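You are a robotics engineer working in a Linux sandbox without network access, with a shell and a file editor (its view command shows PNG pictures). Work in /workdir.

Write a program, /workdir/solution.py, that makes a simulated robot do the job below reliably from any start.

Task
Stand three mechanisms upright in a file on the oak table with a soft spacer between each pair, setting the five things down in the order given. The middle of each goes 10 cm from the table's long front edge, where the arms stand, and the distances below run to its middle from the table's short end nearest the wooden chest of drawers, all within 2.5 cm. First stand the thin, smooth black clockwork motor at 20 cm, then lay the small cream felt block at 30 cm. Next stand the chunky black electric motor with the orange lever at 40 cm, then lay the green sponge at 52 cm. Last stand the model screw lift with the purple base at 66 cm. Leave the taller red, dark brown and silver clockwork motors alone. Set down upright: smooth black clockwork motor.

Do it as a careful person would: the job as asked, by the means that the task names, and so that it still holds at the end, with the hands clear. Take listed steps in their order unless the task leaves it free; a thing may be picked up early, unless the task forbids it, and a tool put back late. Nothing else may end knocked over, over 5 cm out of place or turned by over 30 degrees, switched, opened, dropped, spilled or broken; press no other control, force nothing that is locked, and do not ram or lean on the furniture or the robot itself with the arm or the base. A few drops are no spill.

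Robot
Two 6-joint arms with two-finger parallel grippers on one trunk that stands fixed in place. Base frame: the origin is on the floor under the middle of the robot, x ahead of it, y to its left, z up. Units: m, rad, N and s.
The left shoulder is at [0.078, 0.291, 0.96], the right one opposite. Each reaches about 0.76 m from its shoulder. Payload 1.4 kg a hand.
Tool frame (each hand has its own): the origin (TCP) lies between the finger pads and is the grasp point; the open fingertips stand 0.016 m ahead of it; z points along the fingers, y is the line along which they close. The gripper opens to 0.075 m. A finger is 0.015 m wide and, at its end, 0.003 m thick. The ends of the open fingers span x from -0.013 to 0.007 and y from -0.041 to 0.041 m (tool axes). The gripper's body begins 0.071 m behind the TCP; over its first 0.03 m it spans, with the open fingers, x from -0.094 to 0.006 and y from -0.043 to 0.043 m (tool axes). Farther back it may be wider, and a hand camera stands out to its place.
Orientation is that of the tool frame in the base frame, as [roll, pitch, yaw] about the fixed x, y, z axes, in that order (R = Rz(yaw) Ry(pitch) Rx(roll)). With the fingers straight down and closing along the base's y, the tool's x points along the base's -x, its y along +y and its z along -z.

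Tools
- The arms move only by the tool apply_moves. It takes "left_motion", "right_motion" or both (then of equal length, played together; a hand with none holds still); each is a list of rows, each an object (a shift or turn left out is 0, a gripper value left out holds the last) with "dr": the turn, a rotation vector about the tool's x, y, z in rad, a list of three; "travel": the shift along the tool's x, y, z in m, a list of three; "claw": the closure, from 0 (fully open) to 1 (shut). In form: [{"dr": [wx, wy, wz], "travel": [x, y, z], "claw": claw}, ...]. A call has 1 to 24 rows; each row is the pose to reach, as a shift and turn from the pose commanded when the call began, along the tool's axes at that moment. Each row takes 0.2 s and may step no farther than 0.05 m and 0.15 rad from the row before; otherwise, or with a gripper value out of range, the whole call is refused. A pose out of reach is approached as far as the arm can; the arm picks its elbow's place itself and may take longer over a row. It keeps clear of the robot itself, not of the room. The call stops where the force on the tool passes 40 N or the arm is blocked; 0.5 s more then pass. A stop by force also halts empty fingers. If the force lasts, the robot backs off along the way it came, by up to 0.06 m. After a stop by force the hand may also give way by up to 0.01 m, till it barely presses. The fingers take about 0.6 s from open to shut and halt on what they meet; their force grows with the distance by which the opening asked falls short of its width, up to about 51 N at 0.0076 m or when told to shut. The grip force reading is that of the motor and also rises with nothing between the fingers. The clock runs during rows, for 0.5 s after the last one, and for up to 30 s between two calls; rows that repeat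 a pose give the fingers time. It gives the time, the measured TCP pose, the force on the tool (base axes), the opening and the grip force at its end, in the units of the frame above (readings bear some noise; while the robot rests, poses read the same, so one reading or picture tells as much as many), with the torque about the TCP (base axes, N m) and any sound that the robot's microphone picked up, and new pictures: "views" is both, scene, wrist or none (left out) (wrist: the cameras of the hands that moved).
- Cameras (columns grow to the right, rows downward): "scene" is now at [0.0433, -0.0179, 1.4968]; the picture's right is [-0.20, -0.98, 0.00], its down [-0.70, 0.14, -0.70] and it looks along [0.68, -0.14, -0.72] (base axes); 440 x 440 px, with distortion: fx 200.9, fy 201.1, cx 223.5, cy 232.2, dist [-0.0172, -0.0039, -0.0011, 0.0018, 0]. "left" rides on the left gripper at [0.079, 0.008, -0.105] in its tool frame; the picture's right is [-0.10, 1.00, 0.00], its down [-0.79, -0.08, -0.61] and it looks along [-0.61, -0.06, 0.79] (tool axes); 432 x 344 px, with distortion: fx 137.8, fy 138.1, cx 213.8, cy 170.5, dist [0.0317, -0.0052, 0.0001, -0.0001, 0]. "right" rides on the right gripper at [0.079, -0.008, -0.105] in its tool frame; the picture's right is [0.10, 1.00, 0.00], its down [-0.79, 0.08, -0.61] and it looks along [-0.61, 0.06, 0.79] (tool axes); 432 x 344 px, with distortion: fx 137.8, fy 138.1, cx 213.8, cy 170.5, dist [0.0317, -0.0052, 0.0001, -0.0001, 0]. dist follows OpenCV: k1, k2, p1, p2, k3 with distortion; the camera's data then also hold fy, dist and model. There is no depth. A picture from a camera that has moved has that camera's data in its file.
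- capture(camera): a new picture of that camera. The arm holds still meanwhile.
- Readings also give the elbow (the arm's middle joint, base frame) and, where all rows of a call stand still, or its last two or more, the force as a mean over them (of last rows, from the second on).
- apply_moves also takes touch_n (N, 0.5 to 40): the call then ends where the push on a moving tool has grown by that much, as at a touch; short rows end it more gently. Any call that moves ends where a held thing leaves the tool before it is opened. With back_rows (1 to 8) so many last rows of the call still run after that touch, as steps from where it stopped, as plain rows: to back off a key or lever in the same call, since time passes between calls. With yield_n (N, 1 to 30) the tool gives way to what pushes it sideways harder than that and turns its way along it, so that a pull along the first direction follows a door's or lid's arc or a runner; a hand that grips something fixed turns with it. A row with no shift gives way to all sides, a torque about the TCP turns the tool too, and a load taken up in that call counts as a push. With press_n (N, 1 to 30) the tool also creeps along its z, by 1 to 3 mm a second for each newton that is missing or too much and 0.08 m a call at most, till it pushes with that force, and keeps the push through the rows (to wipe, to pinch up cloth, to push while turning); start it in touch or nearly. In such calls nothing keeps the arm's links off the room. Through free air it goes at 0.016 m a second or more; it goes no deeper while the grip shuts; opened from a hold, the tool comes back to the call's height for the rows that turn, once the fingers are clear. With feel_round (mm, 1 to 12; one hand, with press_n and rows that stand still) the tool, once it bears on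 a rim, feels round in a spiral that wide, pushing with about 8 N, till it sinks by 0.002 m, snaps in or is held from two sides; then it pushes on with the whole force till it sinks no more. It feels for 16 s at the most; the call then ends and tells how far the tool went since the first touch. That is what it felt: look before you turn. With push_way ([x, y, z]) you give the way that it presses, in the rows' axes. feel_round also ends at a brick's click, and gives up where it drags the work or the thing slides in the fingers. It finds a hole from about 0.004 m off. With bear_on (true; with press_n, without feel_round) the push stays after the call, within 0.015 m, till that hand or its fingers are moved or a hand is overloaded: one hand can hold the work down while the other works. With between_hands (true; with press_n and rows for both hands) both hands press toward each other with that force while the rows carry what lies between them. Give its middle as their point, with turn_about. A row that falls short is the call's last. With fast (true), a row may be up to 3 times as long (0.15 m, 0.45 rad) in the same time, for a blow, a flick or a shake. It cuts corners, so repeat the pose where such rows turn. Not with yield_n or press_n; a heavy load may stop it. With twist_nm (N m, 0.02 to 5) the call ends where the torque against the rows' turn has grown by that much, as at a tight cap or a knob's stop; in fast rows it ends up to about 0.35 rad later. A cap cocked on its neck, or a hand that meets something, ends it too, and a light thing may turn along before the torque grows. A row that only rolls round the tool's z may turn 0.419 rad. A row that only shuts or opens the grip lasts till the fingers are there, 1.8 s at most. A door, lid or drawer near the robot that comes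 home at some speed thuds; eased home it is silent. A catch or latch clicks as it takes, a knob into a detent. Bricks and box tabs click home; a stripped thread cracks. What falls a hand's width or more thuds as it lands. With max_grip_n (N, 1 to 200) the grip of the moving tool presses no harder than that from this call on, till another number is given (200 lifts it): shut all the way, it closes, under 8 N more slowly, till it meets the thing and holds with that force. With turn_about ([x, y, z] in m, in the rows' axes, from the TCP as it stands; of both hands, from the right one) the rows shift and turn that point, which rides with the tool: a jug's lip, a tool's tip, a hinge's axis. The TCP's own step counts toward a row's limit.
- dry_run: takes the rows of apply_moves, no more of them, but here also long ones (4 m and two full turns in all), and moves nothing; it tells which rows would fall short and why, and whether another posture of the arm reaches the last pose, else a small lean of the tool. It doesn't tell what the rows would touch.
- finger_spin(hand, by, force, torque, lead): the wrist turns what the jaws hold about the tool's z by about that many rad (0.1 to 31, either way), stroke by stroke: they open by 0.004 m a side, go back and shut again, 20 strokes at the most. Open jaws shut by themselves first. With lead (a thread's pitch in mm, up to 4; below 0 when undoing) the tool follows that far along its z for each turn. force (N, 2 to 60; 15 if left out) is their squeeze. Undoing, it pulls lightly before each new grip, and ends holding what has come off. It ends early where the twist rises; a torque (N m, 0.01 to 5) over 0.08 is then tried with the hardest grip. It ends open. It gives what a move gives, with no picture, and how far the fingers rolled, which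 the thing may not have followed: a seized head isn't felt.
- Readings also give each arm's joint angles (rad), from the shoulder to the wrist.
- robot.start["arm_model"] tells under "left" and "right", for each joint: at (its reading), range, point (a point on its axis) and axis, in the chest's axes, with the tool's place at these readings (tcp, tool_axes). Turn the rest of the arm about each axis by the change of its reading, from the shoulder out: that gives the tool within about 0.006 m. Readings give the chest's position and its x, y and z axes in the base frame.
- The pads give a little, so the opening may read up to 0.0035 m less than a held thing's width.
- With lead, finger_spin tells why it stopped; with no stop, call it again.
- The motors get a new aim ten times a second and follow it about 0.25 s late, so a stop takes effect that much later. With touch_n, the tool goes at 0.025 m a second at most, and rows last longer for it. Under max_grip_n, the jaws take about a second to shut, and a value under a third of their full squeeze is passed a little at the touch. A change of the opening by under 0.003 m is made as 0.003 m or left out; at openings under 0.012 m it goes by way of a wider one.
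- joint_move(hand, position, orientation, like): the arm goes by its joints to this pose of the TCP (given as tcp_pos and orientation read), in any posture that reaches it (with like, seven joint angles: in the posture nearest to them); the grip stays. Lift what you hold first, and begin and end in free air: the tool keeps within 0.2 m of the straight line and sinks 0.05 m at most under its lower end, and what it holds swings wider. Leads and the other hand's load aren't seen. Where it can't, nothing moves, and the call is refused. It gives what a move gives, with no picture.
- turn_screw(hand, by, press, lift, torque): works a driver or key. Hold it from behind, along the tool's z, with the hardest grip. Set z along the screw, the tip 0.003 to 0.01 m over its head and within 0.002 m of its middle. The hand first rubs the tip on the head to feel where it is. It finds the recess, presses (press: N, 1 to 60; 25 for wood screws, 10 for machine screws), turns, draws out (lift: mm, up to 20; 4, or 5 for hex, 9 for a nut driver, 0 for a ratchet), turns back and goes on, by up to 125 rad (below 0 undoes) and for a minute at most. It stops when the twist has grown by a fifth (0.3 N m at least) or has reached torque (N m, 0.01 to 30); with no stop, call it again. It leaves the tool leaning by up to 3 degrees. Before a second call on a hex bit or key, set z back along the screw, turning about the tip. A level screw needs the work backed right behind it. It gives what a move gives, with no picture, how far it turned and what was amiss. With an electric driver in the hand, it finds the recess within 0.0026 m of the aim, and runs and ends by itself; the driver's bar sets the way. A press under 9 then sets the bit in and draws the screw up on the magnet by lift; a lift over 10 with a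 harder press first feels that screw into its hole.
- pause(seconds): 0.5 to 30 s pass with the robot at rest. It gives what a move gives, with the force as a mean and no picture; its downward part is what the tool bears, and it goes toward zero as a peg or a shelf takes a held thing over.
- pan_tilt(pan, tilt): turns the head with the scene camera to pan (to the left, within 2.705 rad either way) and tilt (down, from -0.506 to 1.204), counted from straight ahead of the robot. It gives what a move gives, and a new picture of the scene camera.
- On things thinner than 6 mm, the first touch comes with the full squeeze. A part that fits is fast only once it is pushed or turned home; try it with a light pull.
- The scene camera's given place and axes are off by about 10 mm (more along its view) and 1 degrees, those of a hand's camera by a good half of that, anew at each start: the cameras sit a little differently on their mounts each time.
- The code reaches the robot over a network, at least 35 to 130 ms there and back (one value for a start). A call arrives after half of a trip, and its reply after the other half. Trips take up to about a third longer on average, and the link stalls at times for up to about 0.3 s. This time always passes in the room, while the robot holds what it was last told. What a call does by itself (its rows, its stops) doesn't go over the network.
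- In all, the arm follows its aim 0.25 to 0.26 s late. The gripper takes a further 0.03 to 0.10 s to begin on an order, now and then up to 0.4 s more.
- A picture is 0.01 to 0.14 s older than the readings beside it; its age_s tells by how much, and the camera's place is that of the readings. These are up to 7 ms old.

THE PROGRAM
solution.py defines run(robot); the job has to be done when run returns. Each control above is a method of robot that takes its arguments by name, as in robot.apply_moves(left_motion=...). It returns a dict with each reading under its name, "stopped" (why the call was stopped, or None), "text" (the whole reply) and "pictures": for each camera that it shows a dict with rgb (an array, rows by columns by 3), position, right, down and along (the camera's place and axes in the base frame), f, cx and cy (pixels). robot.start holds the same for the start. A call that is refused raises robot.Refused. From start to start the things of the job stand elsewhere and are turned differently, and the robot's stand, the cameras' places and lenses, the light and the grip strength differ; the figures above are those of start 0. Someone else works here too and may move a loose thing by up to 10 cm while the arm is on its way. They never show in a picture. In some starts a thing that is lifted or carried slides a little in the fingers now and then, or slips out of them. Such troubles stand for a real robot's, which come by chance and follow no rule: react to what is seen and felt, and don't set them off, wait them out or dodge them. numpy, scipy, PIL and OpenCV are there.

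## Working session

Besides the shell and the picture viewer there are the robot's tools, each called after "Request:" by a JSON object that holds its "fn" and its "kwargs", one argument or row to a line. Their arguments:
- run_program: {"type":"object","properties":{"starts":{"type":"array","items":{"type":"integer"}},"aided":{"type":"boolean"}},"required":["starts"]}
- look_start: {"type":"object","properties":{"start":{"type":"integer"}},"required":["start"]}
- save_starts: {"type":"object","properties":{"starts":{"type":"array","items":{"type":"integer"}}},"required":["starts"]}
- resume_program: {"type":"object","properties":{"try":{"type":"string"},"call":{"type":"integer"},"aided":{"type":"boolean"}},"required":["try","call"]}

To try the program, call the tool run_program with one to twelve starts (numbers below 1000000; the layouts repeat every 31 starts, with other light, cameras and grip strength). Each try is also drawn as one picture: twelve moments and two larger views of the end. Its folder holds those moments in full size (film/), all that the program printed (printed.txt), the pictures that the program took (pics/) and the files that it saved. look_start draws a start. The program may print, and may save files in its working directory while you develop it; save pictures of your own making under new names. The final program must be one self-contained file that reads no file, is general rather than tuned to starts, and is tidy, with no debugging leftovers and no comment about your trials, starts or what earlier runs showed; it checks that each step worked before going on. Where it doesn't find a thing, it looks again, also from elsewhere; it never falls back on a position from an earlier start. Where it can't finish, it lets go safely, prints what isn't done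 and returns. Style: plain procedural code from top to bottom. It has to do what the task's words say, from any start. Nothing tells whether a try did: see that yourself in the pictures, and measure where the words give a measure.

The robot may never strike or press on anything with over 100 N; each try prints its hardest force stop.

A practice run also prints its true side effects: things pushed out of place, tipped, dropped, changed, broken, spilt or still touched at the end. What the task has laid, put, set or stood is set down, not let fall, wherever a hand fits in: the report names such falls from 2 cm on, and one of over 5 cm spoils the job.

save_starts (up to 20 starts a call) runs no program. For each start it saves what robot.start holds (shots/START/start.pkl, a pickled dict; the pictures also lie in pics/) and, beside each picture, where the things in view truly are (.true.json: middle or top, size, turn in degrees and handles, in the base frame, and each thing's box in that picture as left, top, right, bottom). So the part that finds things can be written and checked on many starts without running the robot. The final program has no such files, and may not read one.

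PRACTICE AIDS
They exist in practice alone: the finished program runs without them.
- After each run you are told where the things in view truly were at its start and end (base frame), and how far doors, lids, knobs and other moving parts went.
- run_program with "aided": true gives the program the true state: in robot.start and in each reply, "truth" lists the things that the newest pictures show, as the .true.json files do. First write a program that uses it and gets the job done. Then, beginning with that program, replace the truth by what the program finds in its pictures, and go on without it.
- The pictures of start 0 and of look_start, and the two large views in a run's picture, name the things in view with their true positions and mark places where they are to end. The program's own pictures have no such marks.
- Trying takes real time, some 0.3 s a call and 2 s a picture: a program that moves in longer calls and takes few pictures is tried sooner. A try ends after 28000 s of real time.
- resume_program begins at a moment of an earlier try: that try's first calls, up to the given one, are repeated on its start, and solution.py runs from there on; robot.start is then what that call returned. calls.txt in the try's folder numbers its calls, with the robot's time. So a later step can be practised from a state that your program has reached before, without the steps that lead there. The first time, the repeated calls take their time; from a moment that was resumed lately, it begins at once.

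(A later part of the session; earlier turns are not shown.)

View /tmp/retry_a.png

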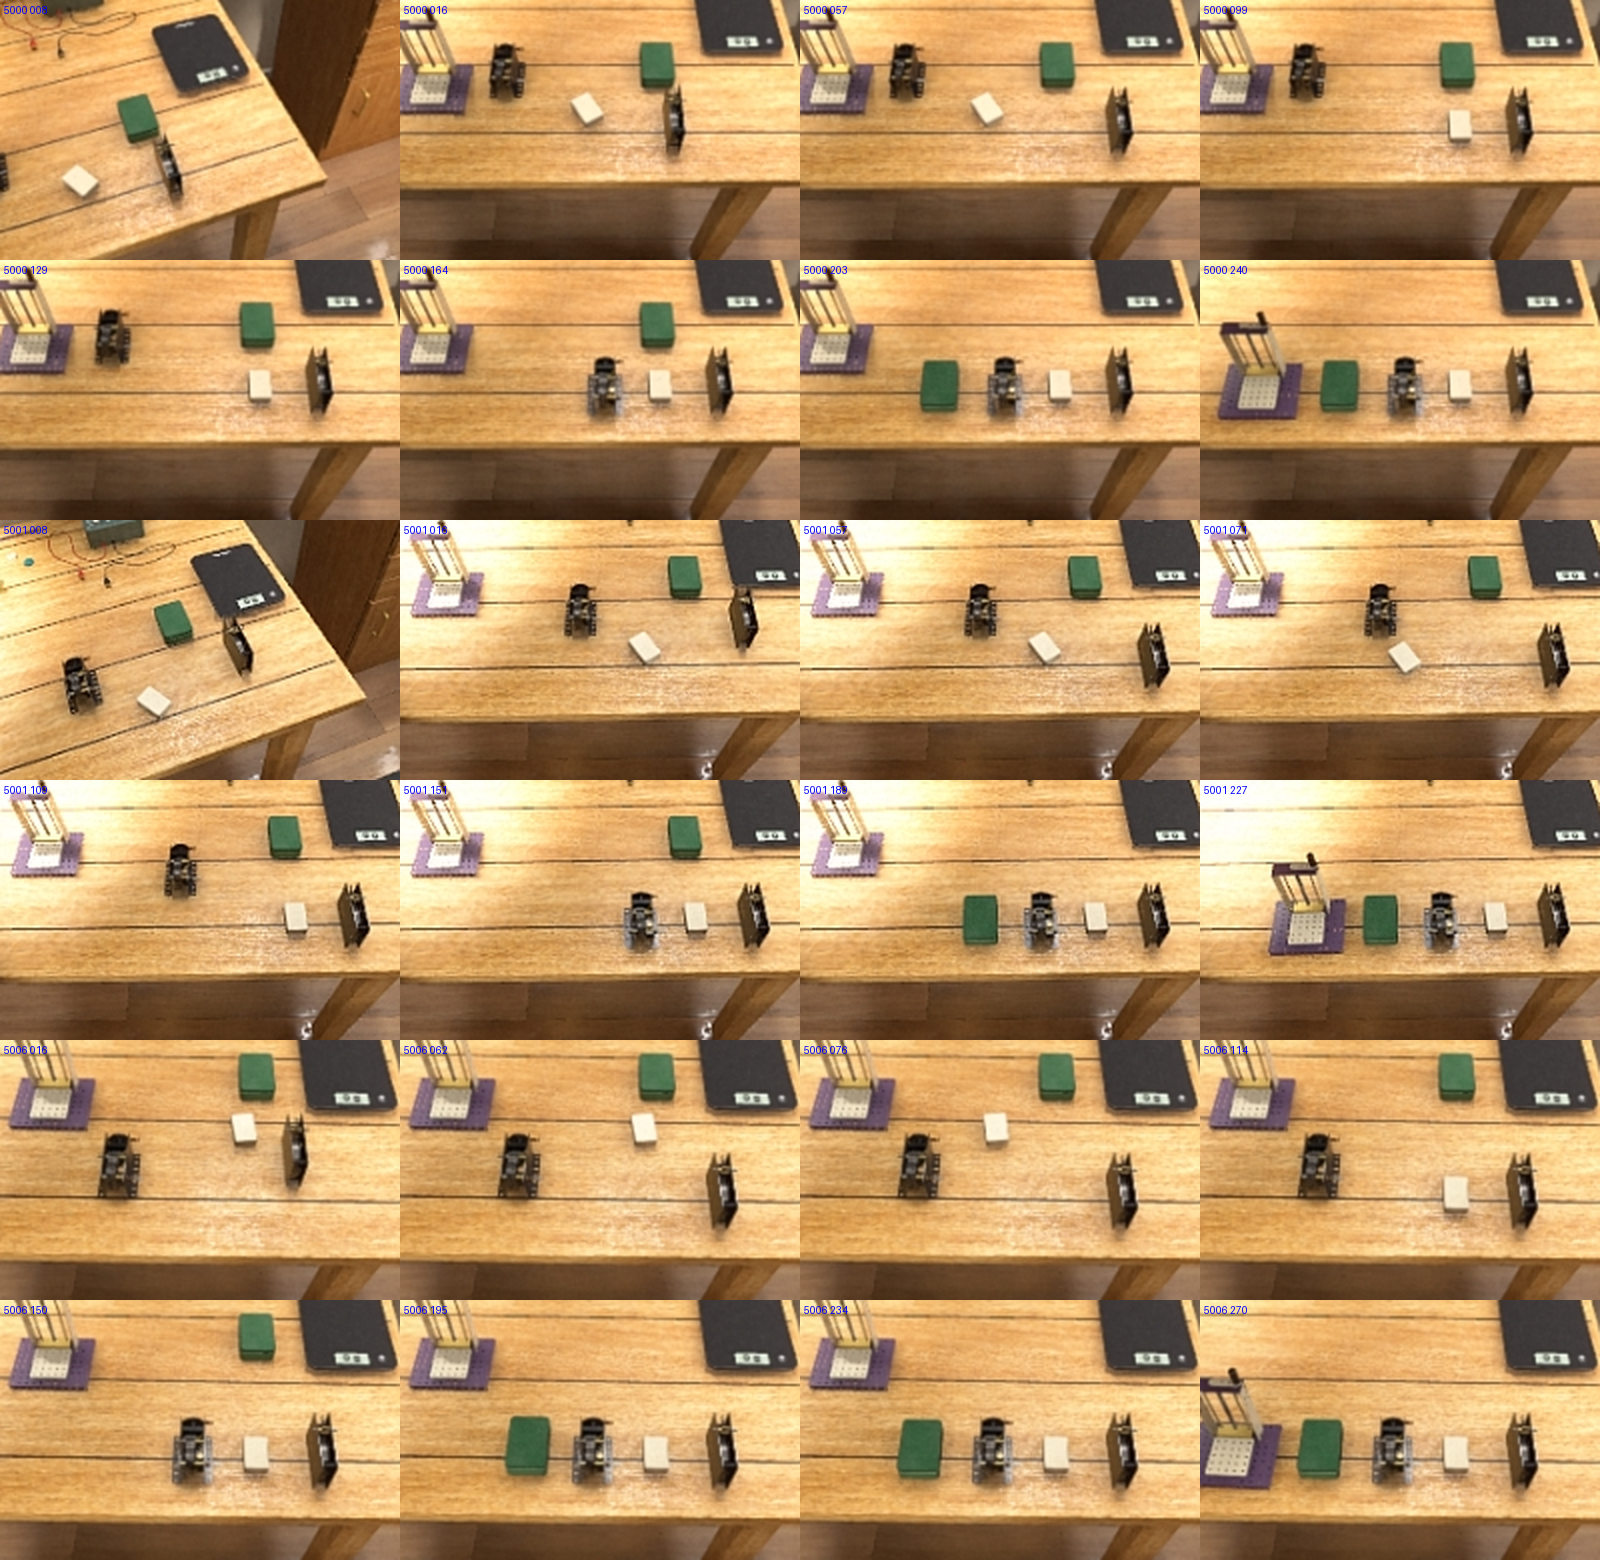

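View /tmp/retry_b.png

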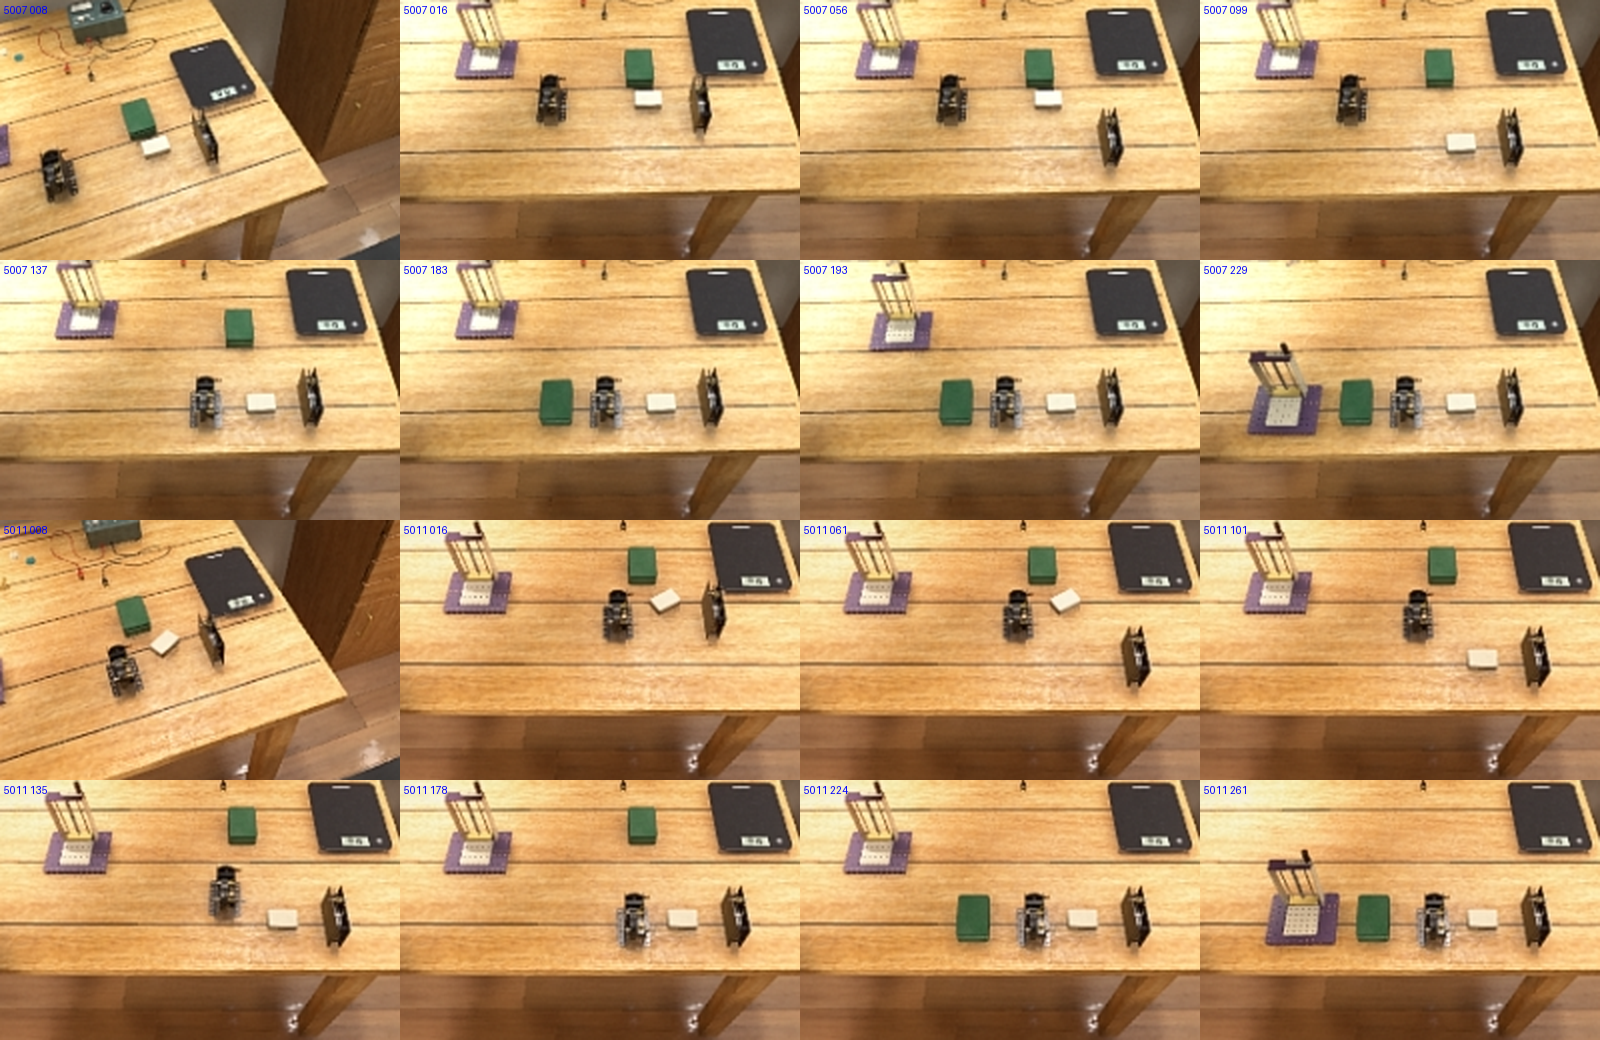

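View /tmp/ends.png

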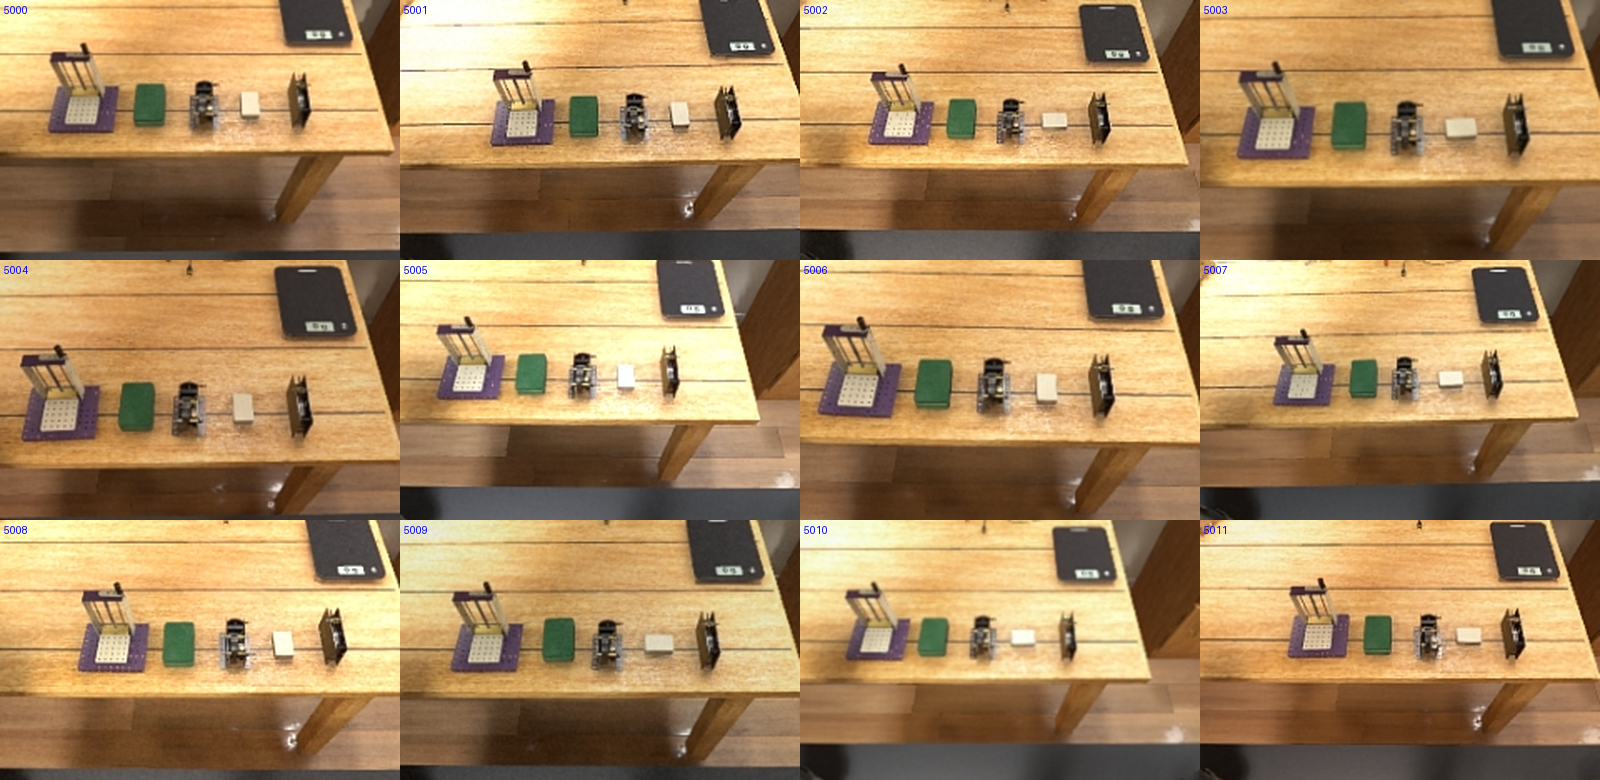

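```bash
cd /workdir && head -3 runs/034_start5000/calls.txt | cut -c1-300; echo; grep -n "time\|^" runs/034_start5000/calls.txt | sed -n 82,112p | cut -c1-220; echo; sed -n 82,116p runs/034_start5011/calls.txt | cut -c1-220; grep -il "stop\|left the\|slip" runs/034_*/calls.txt; ls runs/034_start5000/pics | tr '\n' ' '; echo; ls runs/034_start5011/pics | tr '\n' ' '; cmp solution.py runs/034_start5000/solution.py && echo same
```

```text
1 1.1 s apply_moves
2 2.8 s joint_move
3 4.0 s apply_moves

82:82 127.6 s joint_move
83:83 129.0 s apply_moves
84:84 130.6 s apply_moves
85:85 132.5 s apply_moves
86:86 133.5 s apply_moves
87:87 134.3 s apply_moves
88:88 135.9 s apply_moves
89:89 136.9 s apply_moves
90:90 137.7 s apply_moves
91:91 138.8 s apply_moves
92:92 140.6 s apply_moves
93:93 142.4 s apply_moves
94:94 143.7 s apply_moves
95:95 145.1 s apply_moves
96:96 146.2 s apply_moves
97:97 147.6 s apply_moves
98:98 149.0 s apply_moves
99:99 151.1 s apply_moves
100:100 152.5 s apply_moves
101:101 155.1 s apply_moves
102:102 156.1 s apply_moves
103:103 157.4 s apply_moves
104:104 158.8 s apply_moves
105:105 160.4 s apply_moves
106:106 162.1 s joint_move
107:107 163.2 s pan_tilt
108:108 167.6 s joint_move
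109:109 169.2 s apply_moves
110:110 170.8 s apply_moves
111:111 172.8 s apply_moves
112:112 173.7 s apply_moves

82 132.3 s joint_move
83 133.7 s apply_moves
84 135.4 s apply_moves
85 137.4 s apply_moves
86 138.4 s apply_moves
87 139.3 s apply_moves
88 141.0 s apply_moves
89 141.8 s apply_moves
90 143.2 s apply_moves
91 144.2 s apply_moves
92 145.2 s apply_moves
93 146.3 s apply_moves
94 148.1 s apply_moves
95 149.3 s apply_moves
96 150.8 s apply_moves
97 152.2 s apply_moves
98 153.4 s apply_moves
99 154.7 s apply_moves
100 156.1 s apply_moves
101 157.3 s apply_moves
102 160.5 s apply_moves
103 162.0 s apply_moves
104 164.6 s apply_moves
105 165.6 s apply_moves
106 167.1 s apply_moves
107 168.3 s apply_moves
108 170.3 s apply_moves
109 172.4 s joint_move
110 173.6 s pan_tilt
111 178.0 s joint_move
112 179.4 s apply_moves
113 180.9 s apply_moves
114 182.9 s apply_moves
115 183.9 s apply_moves
116 185.0 s apply_moves
000_left.json 000_left.png 000_right.json 000_right.png 000_scene.json 000_scene.png 006_scene.json 006_scene.png 007_scene.json 007_scene.png 008_scene.json 008_scene.png 010_left.json 010_left.png 014_right.json 014_right.png 016_scene.json 016_scene.png 023_right.json 023_right.png 027_right.json 027_right.png 057_scene.json 057_scene.png 065_right.json 065_right.png 067_right.json 067_right.png 099_scene.json 099_scene.png 106_left.json 106_left.png 109_left.json 109_left.png 129_scene.json 129_scene.png 136_left.json 136_left.png 138_left.json 138_left.png 164_scene.json 164_scene.png 171_right.json 171_right.png 173_right.json 173_right.png 195_right.json 195_right.png 203_scene.json 203_scene.png 207_left.json 207_left.png 209_left.json 209_left.png 212_left.json 212_left.png 240_scene.json 240_scene.png 
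000_left.json 000_left.png 000_right.json 000_right.png 000_scene.json 000_scene.png 006_scene.json 006_scene.png 007_scene.json 007_scene.png 008_scene.json 008_scene.png 010_left.json 010_left.png 014_right.json 014_right.png 016_scene.json 016_scene.png 023_right.json 023_right.png 027_right.json 027_right.png 061_scene.json 061_scene.png 068_right.json 068_right.png 071_right.json 071_right.png 101_scene.json 101_scene.png 108_right.json 108_right.png 110_right.json 110_right.png 135_scene.json 135_scene.png 143_right.json 143_right.png 146_right.json 146_right.png 178_scene.json 178_scene.png 184_right.json 184_right.png 187_right.json 187_right.png 217_right.json 217_right.png 224_scene.json 224_scene.png 228_left.json 228_left.png 230_left.json 230_left.png 233_left.json 233_left.png 261_scene.json 261_scene.png same
```

```bash
cd /workdir && grep -n "^def " solution.py | tr '\n' ';' | cut -c1-4000; echo; sed -n '/^def carry/,/^def run/p' solution.py | head -330
```

```text
110:def camera_of(picture):;119:def project(cam, points):;132:def shifted(cam, change, pivot=None):;139:def sample(image, pixels, outside=0.0):;145:def segment(a, b, side, kind, count):;152:def find_marks(cam, marks, reach):;184:def fit_marks(model, spread, guess, reaches):;208:def turn_z(angle):;213:def on_table(table, depth, along, height=0.0):;219:def table_marks(table, count):;229:def stand_marks():;239:def remounted(cam, error):;244:def rough_table(cam):;265:def fit_table(cams):;284:def fit_hand_mount(cam, p, R):;298:def silhouette(cam, parts, window=None, zoom=1):;310:def box(x, y, z):;314:def hand_parts(opening):;325:def fit_hand_view(cam, tcp, table, guess, span):;362:def wood(cam, closed):;370:def placed(parts, pose):;375:def shape_of(name, key="shape"):;379:def likeness(cam, table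, colour):;411:def fit_thing(cam, like, name, guess, spread, trust=0.001):;458:def candidates(cam, like, name, table, expected, pull, count):;486:def covered(cam, name, pose):;491:def find_things(cam, table, expected, pull, known):;511:def tool_axes(yaw, tilt):;516:def hand_pose(stance):;522:def as_read(job, hand, stance):;529:def strain(job, hand, stance):;556:def surface(parts):;568:def hand_surface(opening):;573:def thing_surface(name):;578:def bounds(name):;584:def clearance(points, poses):;599:def hand_room(stances, opening, poses):;608:def stance_at(grip, pose):;613:def stood_off(name, stance, share=1.0):;621:def overhead(hand, stance):;629:def risen(stance):;633:def lookout(stance):;638:def way_in(name, stance):;644:def arm_cost(job, hand, name, stance, opening, poses):;656:def lack(room):;661:def grips_for(name, pose, others):;684:def load_room(name, grip, pose, height, others):;691:def landing(job, hand, name, grip, goal, others):;711:def bends(table, hand, start, end):;720:def route(job, hand, name, grip, start, end, others, budget):;752:def plan_transfer(job, name, goal):;773:def goal_of(job, name):;777:def plan_room(job, name):;806:def reading(job, hand):;811:def stance_now(job, hand):;817:def offset_pose(p, R, offset):;821:def play(job, hand, rows, aim=None, **options):;835:def move(job, hand, p, R, step):;845:def steer(job, hand, stance, step=0.02, trims=0):;859:def travel(job, hand, stance):;873:def set_fingers(job, hand, opening, squeeze=200):;880:def hand_view(job, hand):;903:def refit(job, cam, name):;918:def calibrate(job):;942:def survey(job):;966:def seems_moved(job, name, pose, limit):;975:def sight(job, name, hand, first):;991:def take(job, name, hand, grip):;1019:def holds(job, hand, grip):;1023:def carry(job, name, hand, grip, height, stops):;1041:def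 lower(job, hand, height):;1057:def lies_free(job, name, hand):;1066:def let_go(job, name, hand, grip):;1083:def transfer(job, name, plan):;1099:def count_in_place(job, tries):;1108:def arrange(job):;1136:def run(robot):;

def carry(job, name, hand, grip, height, stops):
    """Lifts the gripped thing and carries it to just above the last stop. False where it slips out or is held up."""
    start = job["poses"][name]
    legs = [(start, height, 0.006, 4)] + [(pose, height, 0.007, 0) for pose in stops] + [(stops[-1], 0.008, 0.008, 2)]
    stances = [stance_at(grip, pose) + [0, 0, above, 0, 0] for pose, above, _, _ in legs]
    for i, (pose, _, step, trims) in enumerate(legs):
        arrived = steer(job, hand, stances[i], step, trims)
        if not holds(job, hand, grip):
            job["poses"][name] = pose + np.r_[(stance_now(job, hand) - stances[i])[:2], 0]
            return False
        if not arrived and i < len(legs) - 1:
            for stance in stances[:i][::-1]:
                steer(job, hand, stance, 0.012)
            return False
    job["poses"][name] = stops[-1]
    return True


def lower(job, hand, height):
    """Lets the hand sink till the table has taken the load over, which should be with the pads at this height."""
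    stance, push = job["stance"][hand].copy(), 0.009
    for _ in range(60):
        stance[2] = stance_now(job, hand)[2]
        job["trim"][hand] = np.array([0, 0, -push, 0, 0, 0])
        steer(job, hand, stance.copy(), 0.004)
        now, borne = stance_now(job, hand)[2], job["reply"][hand + "_contact_force"][2] > 4.5
        resting = stance[2] - now < 0.0015
        push += 0.004 * resting
        if now < height - 0.004 or (resting and (borne or now < height + 0.003 or push > 0.02)):
            break
    job["trim"][hand] = np.array([0, 0, -0.004, 0, 0, 0])
    steer(job, hand, stance_now(job, hand))


def lies_free(job, name, hand):
    """Whether a thing that was let go looks clearly more like lying on the table than like hanging from the hand."""
    cam = hand_view(job, hand)
    like = (likeness(cam, job["table"], THINGS[name]["colour"]) * cam["free"]).astype(np.float32)
    lying, hanging = (fit_thing(dict(cam, p=cam["p"] - [0, 0, height]), like, name, job["poses"][name],
                                CLOSE_SPREAD, 0.008)[1] for height in (0, 0.02))
    return lying > max(hanging + 0.2, 0.35)


def let_go(job, name, hand, grip):
    """Sets down what is held and opens the fingers. Returns the stance in which that was done."""
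    loaded = job["reply"][hand + "_grip_width"] > 0.004
    if loaded:
        lower(job, hand, TABLE_Z + grip["pad"][2])
    set_fingers(job, hand, grip["opening"] if loaded else 0.007)      # empty fingers may have shut inside a frame
    job["trim"][hand] = np.zeros(6)
    stance = stance_now(job, hand)
    for _ in range(3 if loaded and name == "sponge" else 0):          # foam can cling to a finger: it is wiped off
        steer(job, hand, stood_off(name, stance, 0.55), 0.008, 1)
        if lies_free(job, name, hand):
            break
        for side in (0, 0.01, -0.01, 0):
            steer(job, hand, stance + np.r_[side * turn_z(stance[3])[:, 1], 0, 0], 0.006, 1)
    return stance


def transfer(job, name, plan):
    """Carries out a plan and parks the hand. True where the thing was set down at the plan's end."""
    hand, grip = plan["hand"], dict(plan["grip"])
    done = take(job, name, hand, grip) and carry(job, name, hand, grip, plan["height"], plan["stops"])
    stance = let_go(job, name, hand, grip) if "held" in grip else stance_now(job, hand)
    job["trim"][hand] = np.zeros(6)
    if "held" in grip or name == "screw lift" and stance[4] > LIFT_VIEW_TILT + 0.01:
        stance = stood_off(name, stance)
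        steer(job, hand, stance, 0.008, 1)
    steer(job, hand, risen(stance), 0.02)
    steer(job, hand, overhead(hand, stance), 0.03)
    set_fingers(job, hand, FULL_OPENING)
    travel(job, hand, PARKED[hand])
    return done


def count_in_place(job, tries):
    """How many of the things set down so far, from the first on, are seen in their places."""
    for index, (name, _) in enumerate(FILE[:job["done"]]):
        strict = index == job["done"] - 1 and tries[name] < 3
        if np.linalg.norm(job["poses"][name][:2] - goal_of(job, name)) > (0.65 if strict else 0.8) * TOLERANCE:
            return index
    return job["done"]


def arrange(job):
    """Sets the things down one after the other. Returns why it couldn't go on, or None."""
    if not calibrate(job):
        return "the table's edges weren't found"
    tries, aside = {name: 0 for name, _ in FILE}, None
    while True:
        missing = survey(job)
        if missing:
            job["done"] = min(job["done"], list(dict(FILE)).index(missing[0]))
            return "can't see the " + " or the ".join(missing)
        if not aside:         # what was put aside stays there till the thing that it hindered has been moved
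            job["done"] = count_in_place(job, tries)
        if job["done"] == len(FILE):
            return None
        name = FILE[job["done"]][0]
        tries[name] += 1
        if tries[name] > MOST_TRIES:
            return "the " + name + " wouldn't go to its place"
        plan = plan_transfer(job, name, goal_of(job, name))
        aside = None if plan and plan["cost"] < CRAMPED else plan_room(job, name)
        if aside:
            transfer(job, *aside)
        elif not plan:
            return "there is no clear way to move the " + name
        elif transfer(job, name, plan):
            job["done"] += 1


def run(robot):
```

```bash
cd /workdir && cmp solution.py sol_final_b.py && cat > solution.py <<'E'
def run(robot):
    r = robot.start
    print(r["stopped"])
    for h in ("left", "right"):
        print(h, r[h + "_tcp_pos"], r[h + "_grip_width"], r[h + "_gripper_force"])
E
```

```text
(no output)
```

Request:
{"fn": "resume_program", "kwargs": {
  "try": "034_start5000",
  "call": 100
}}

```text
start 5000: the program ran to its end; ended at 153 s after 0 calls; force stops 0; side effects: none; picture: runs/035_start5000/film.png
truly, at the start (base frame, m): smooth black clockwork motor middle [0.484, -0.123, 0.798], turned 0.0 degrees; table front top [0.51, 0.6, 0.76], turned -90.0 degrees; hard felt polishing block middle [0.521, 0.032, 0.771], turned 31.0 degrees; electric motor middle [0.603, 0.19, 0.792], turned 0.0 degrees; sponge middle [0.625, -0.105, 0.776]; model screw lift middle [0.576, 0.33, 0.831], turned -90.0 degrees; lift screw crank middle [0.613, 0.316, 0.878], turned to -0.0 degrees (shut 0.0, open 2160.0); lift platform middle [0.589, 0.33, 0.781], slid to -0.0 (shut 0.0, open 0.049); smooth black clockwork motor drive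 shaft middle [0.503, -0.124, 0.83], turned to 0.0 degrees (shut 0.0, open 360.0)
truly, at the end (base frame, m): smooth black clockwork motor middle [0.48, -0.203, 0.798], turned -1.0 degrees; table front top [0.51, 0.6, 0.76], turned -90.0 degrees; hard felt polishing block middle [0.484, -0.101, 0.771], turned 0.0 degrees; electric motor middle [0.589, 0.177, 0.792], turned 1.0 degrees; sponge middle [0.625, -0.105, 0.776]; model screw lift middle [0.576, 0.33, 0.831], turned -90.0 degrees; lift platform middle [0.589, 0.33, 0.781], slid to -0.0 (shut 0.0, open 0.049); black lead plug middle [0.875, 0.01, 0.767], turned -90.0 degrees; smooth black clockwork motor drive shaft middle [0.499, -0.204, 0.83], turned to 0.0 degrees (shut 0.0, open 360.0); steel winding key middle [0.951, 0.318, 0.764], turned -70.0 degrees
truly, parts that move: lift screw crank turns from 0 (shut) to 2160 (open) degrees: -0 at the start, -0 to -0 on the way, -0 at the end; lift platform slides from 0 (shut) to 49 (open) mm: -0 at the start, -0 to -0 on the way, -0 at the end; smooth black clockwork motor drive shaft turns from 0 (shut) to 360 (open) degrees: 0 at the start, 0 to 0 on the way, 0 at the end
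None
left [0.5716, 0.1485, 0.8505] 0.0059 0.1
right [0.1454, -0.6032, 1.0106] 0.075 0.0
```

Request:
{"fn": "resume_program", "kwargs": {
  "try": "034_start5011",
  "call": 103
}}

```text
start 5011: the program ran to its end; ended at 162 s after 0 calls; force stops 0; side effects: none; picture: runs/036_start5011/film.png
truly, at the start (base frame, m): smooth black clockwork motor middle [0.538, -0.222, 0.798], turned 0.0 degrees; table front top [0.46, 0.55, 0.76], turned -90.0 degrees; hard felt polishing block middle [0.58, -0.127, 0.771], turned -59.0 degrees; electric motor middle [0.535, -0.022, 0.792], turned 0.0 degrees; sponge middle [0.682, -0.08, 0.776]; model screw lift middle [0.61, 0.292, 0.831], turned -90.0 degrees
truly, at the end (base frame, m): smooth black clockwork motor middle [0.426, -0.249, 0.798], turned 0.0 degrees; table front top [0.46, 0.55, 0.76], turned -90.0 degrees; hard felt polishing block middle [0.433, -0.151, 0.771], turned -91.0 degrees; electric motor middle [0.494, -0.037, 0.792], turned -2.0 degrees; sponge middle [0.682, -0.08, 0.776]; model screw lift middle [0.61, 0.292, 0.831], turned -90.0 degrees; knurled brush cap middle [0.465, -0.048, 0.814], turned -2.0 degrees; electric motor shaft middle [0.465, -0.049, 0.792], turned to 0.0 degrees (shut 0.0, open 360.0); electric motor reversing lever middle [0.537, -0.043, 0.799], turned to 0.0 degrees (shut 0.0, open 28.0); lift screw crank middle [0.647, 0.278, 0.878], turned to -0.0 degrees (shut 0.0, open 2160.0); lift platform middle [0.623, 0.292, 0.781], slid to -0.0 (shut 0.0, open 0.049); kitchen scale tare button middle [0.634, -0.39, 0.779], slid to -0.0 (shut 0.0, open 0.002); kitchen scale middle [0.72, -0.335, 0.769], turned -90.0 degrees
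truly, parts that move: lift screw crank turns from 0 (shut) to 2160 (open) degrees: -0 at the start, -0 to -0 on the way, -0 at the end; lift platform slides from 0 (shut) to 49 (open) mm: -0 at the start, -0 to -0 on the way, -0 at the end; speed knob turns from 0 (shut) to 270 (open) degrees: 0 at the start, 0 to 0 on the way, 0 at the end; electric motor shaft turns from 0 (shut) to 360 (open) degrees: 0 at the start, 0 to 0 on the way, 0 at the end; electric motor reversing lever turns from 0 (shut) to 28 (open) degrees: 0 at the start, 0 to 0 on the way, 0 at the end; kitchen scale tare button slides from 0 (shut) to 2 (open) mm: -0 at the start, -0 to -0 on the way, -0 at the end
None
left [0.1972, 0.6185, 1.0091] 0.075 0.2
right [0.4591, -0.0346, 0.8513] 0.006 0.1
```

```bash
cd /workdir && cp sol_final_b.py solution.py && cmp solution.py runs/034_start5011/solution.py && echo restored
```

```text
restored
```

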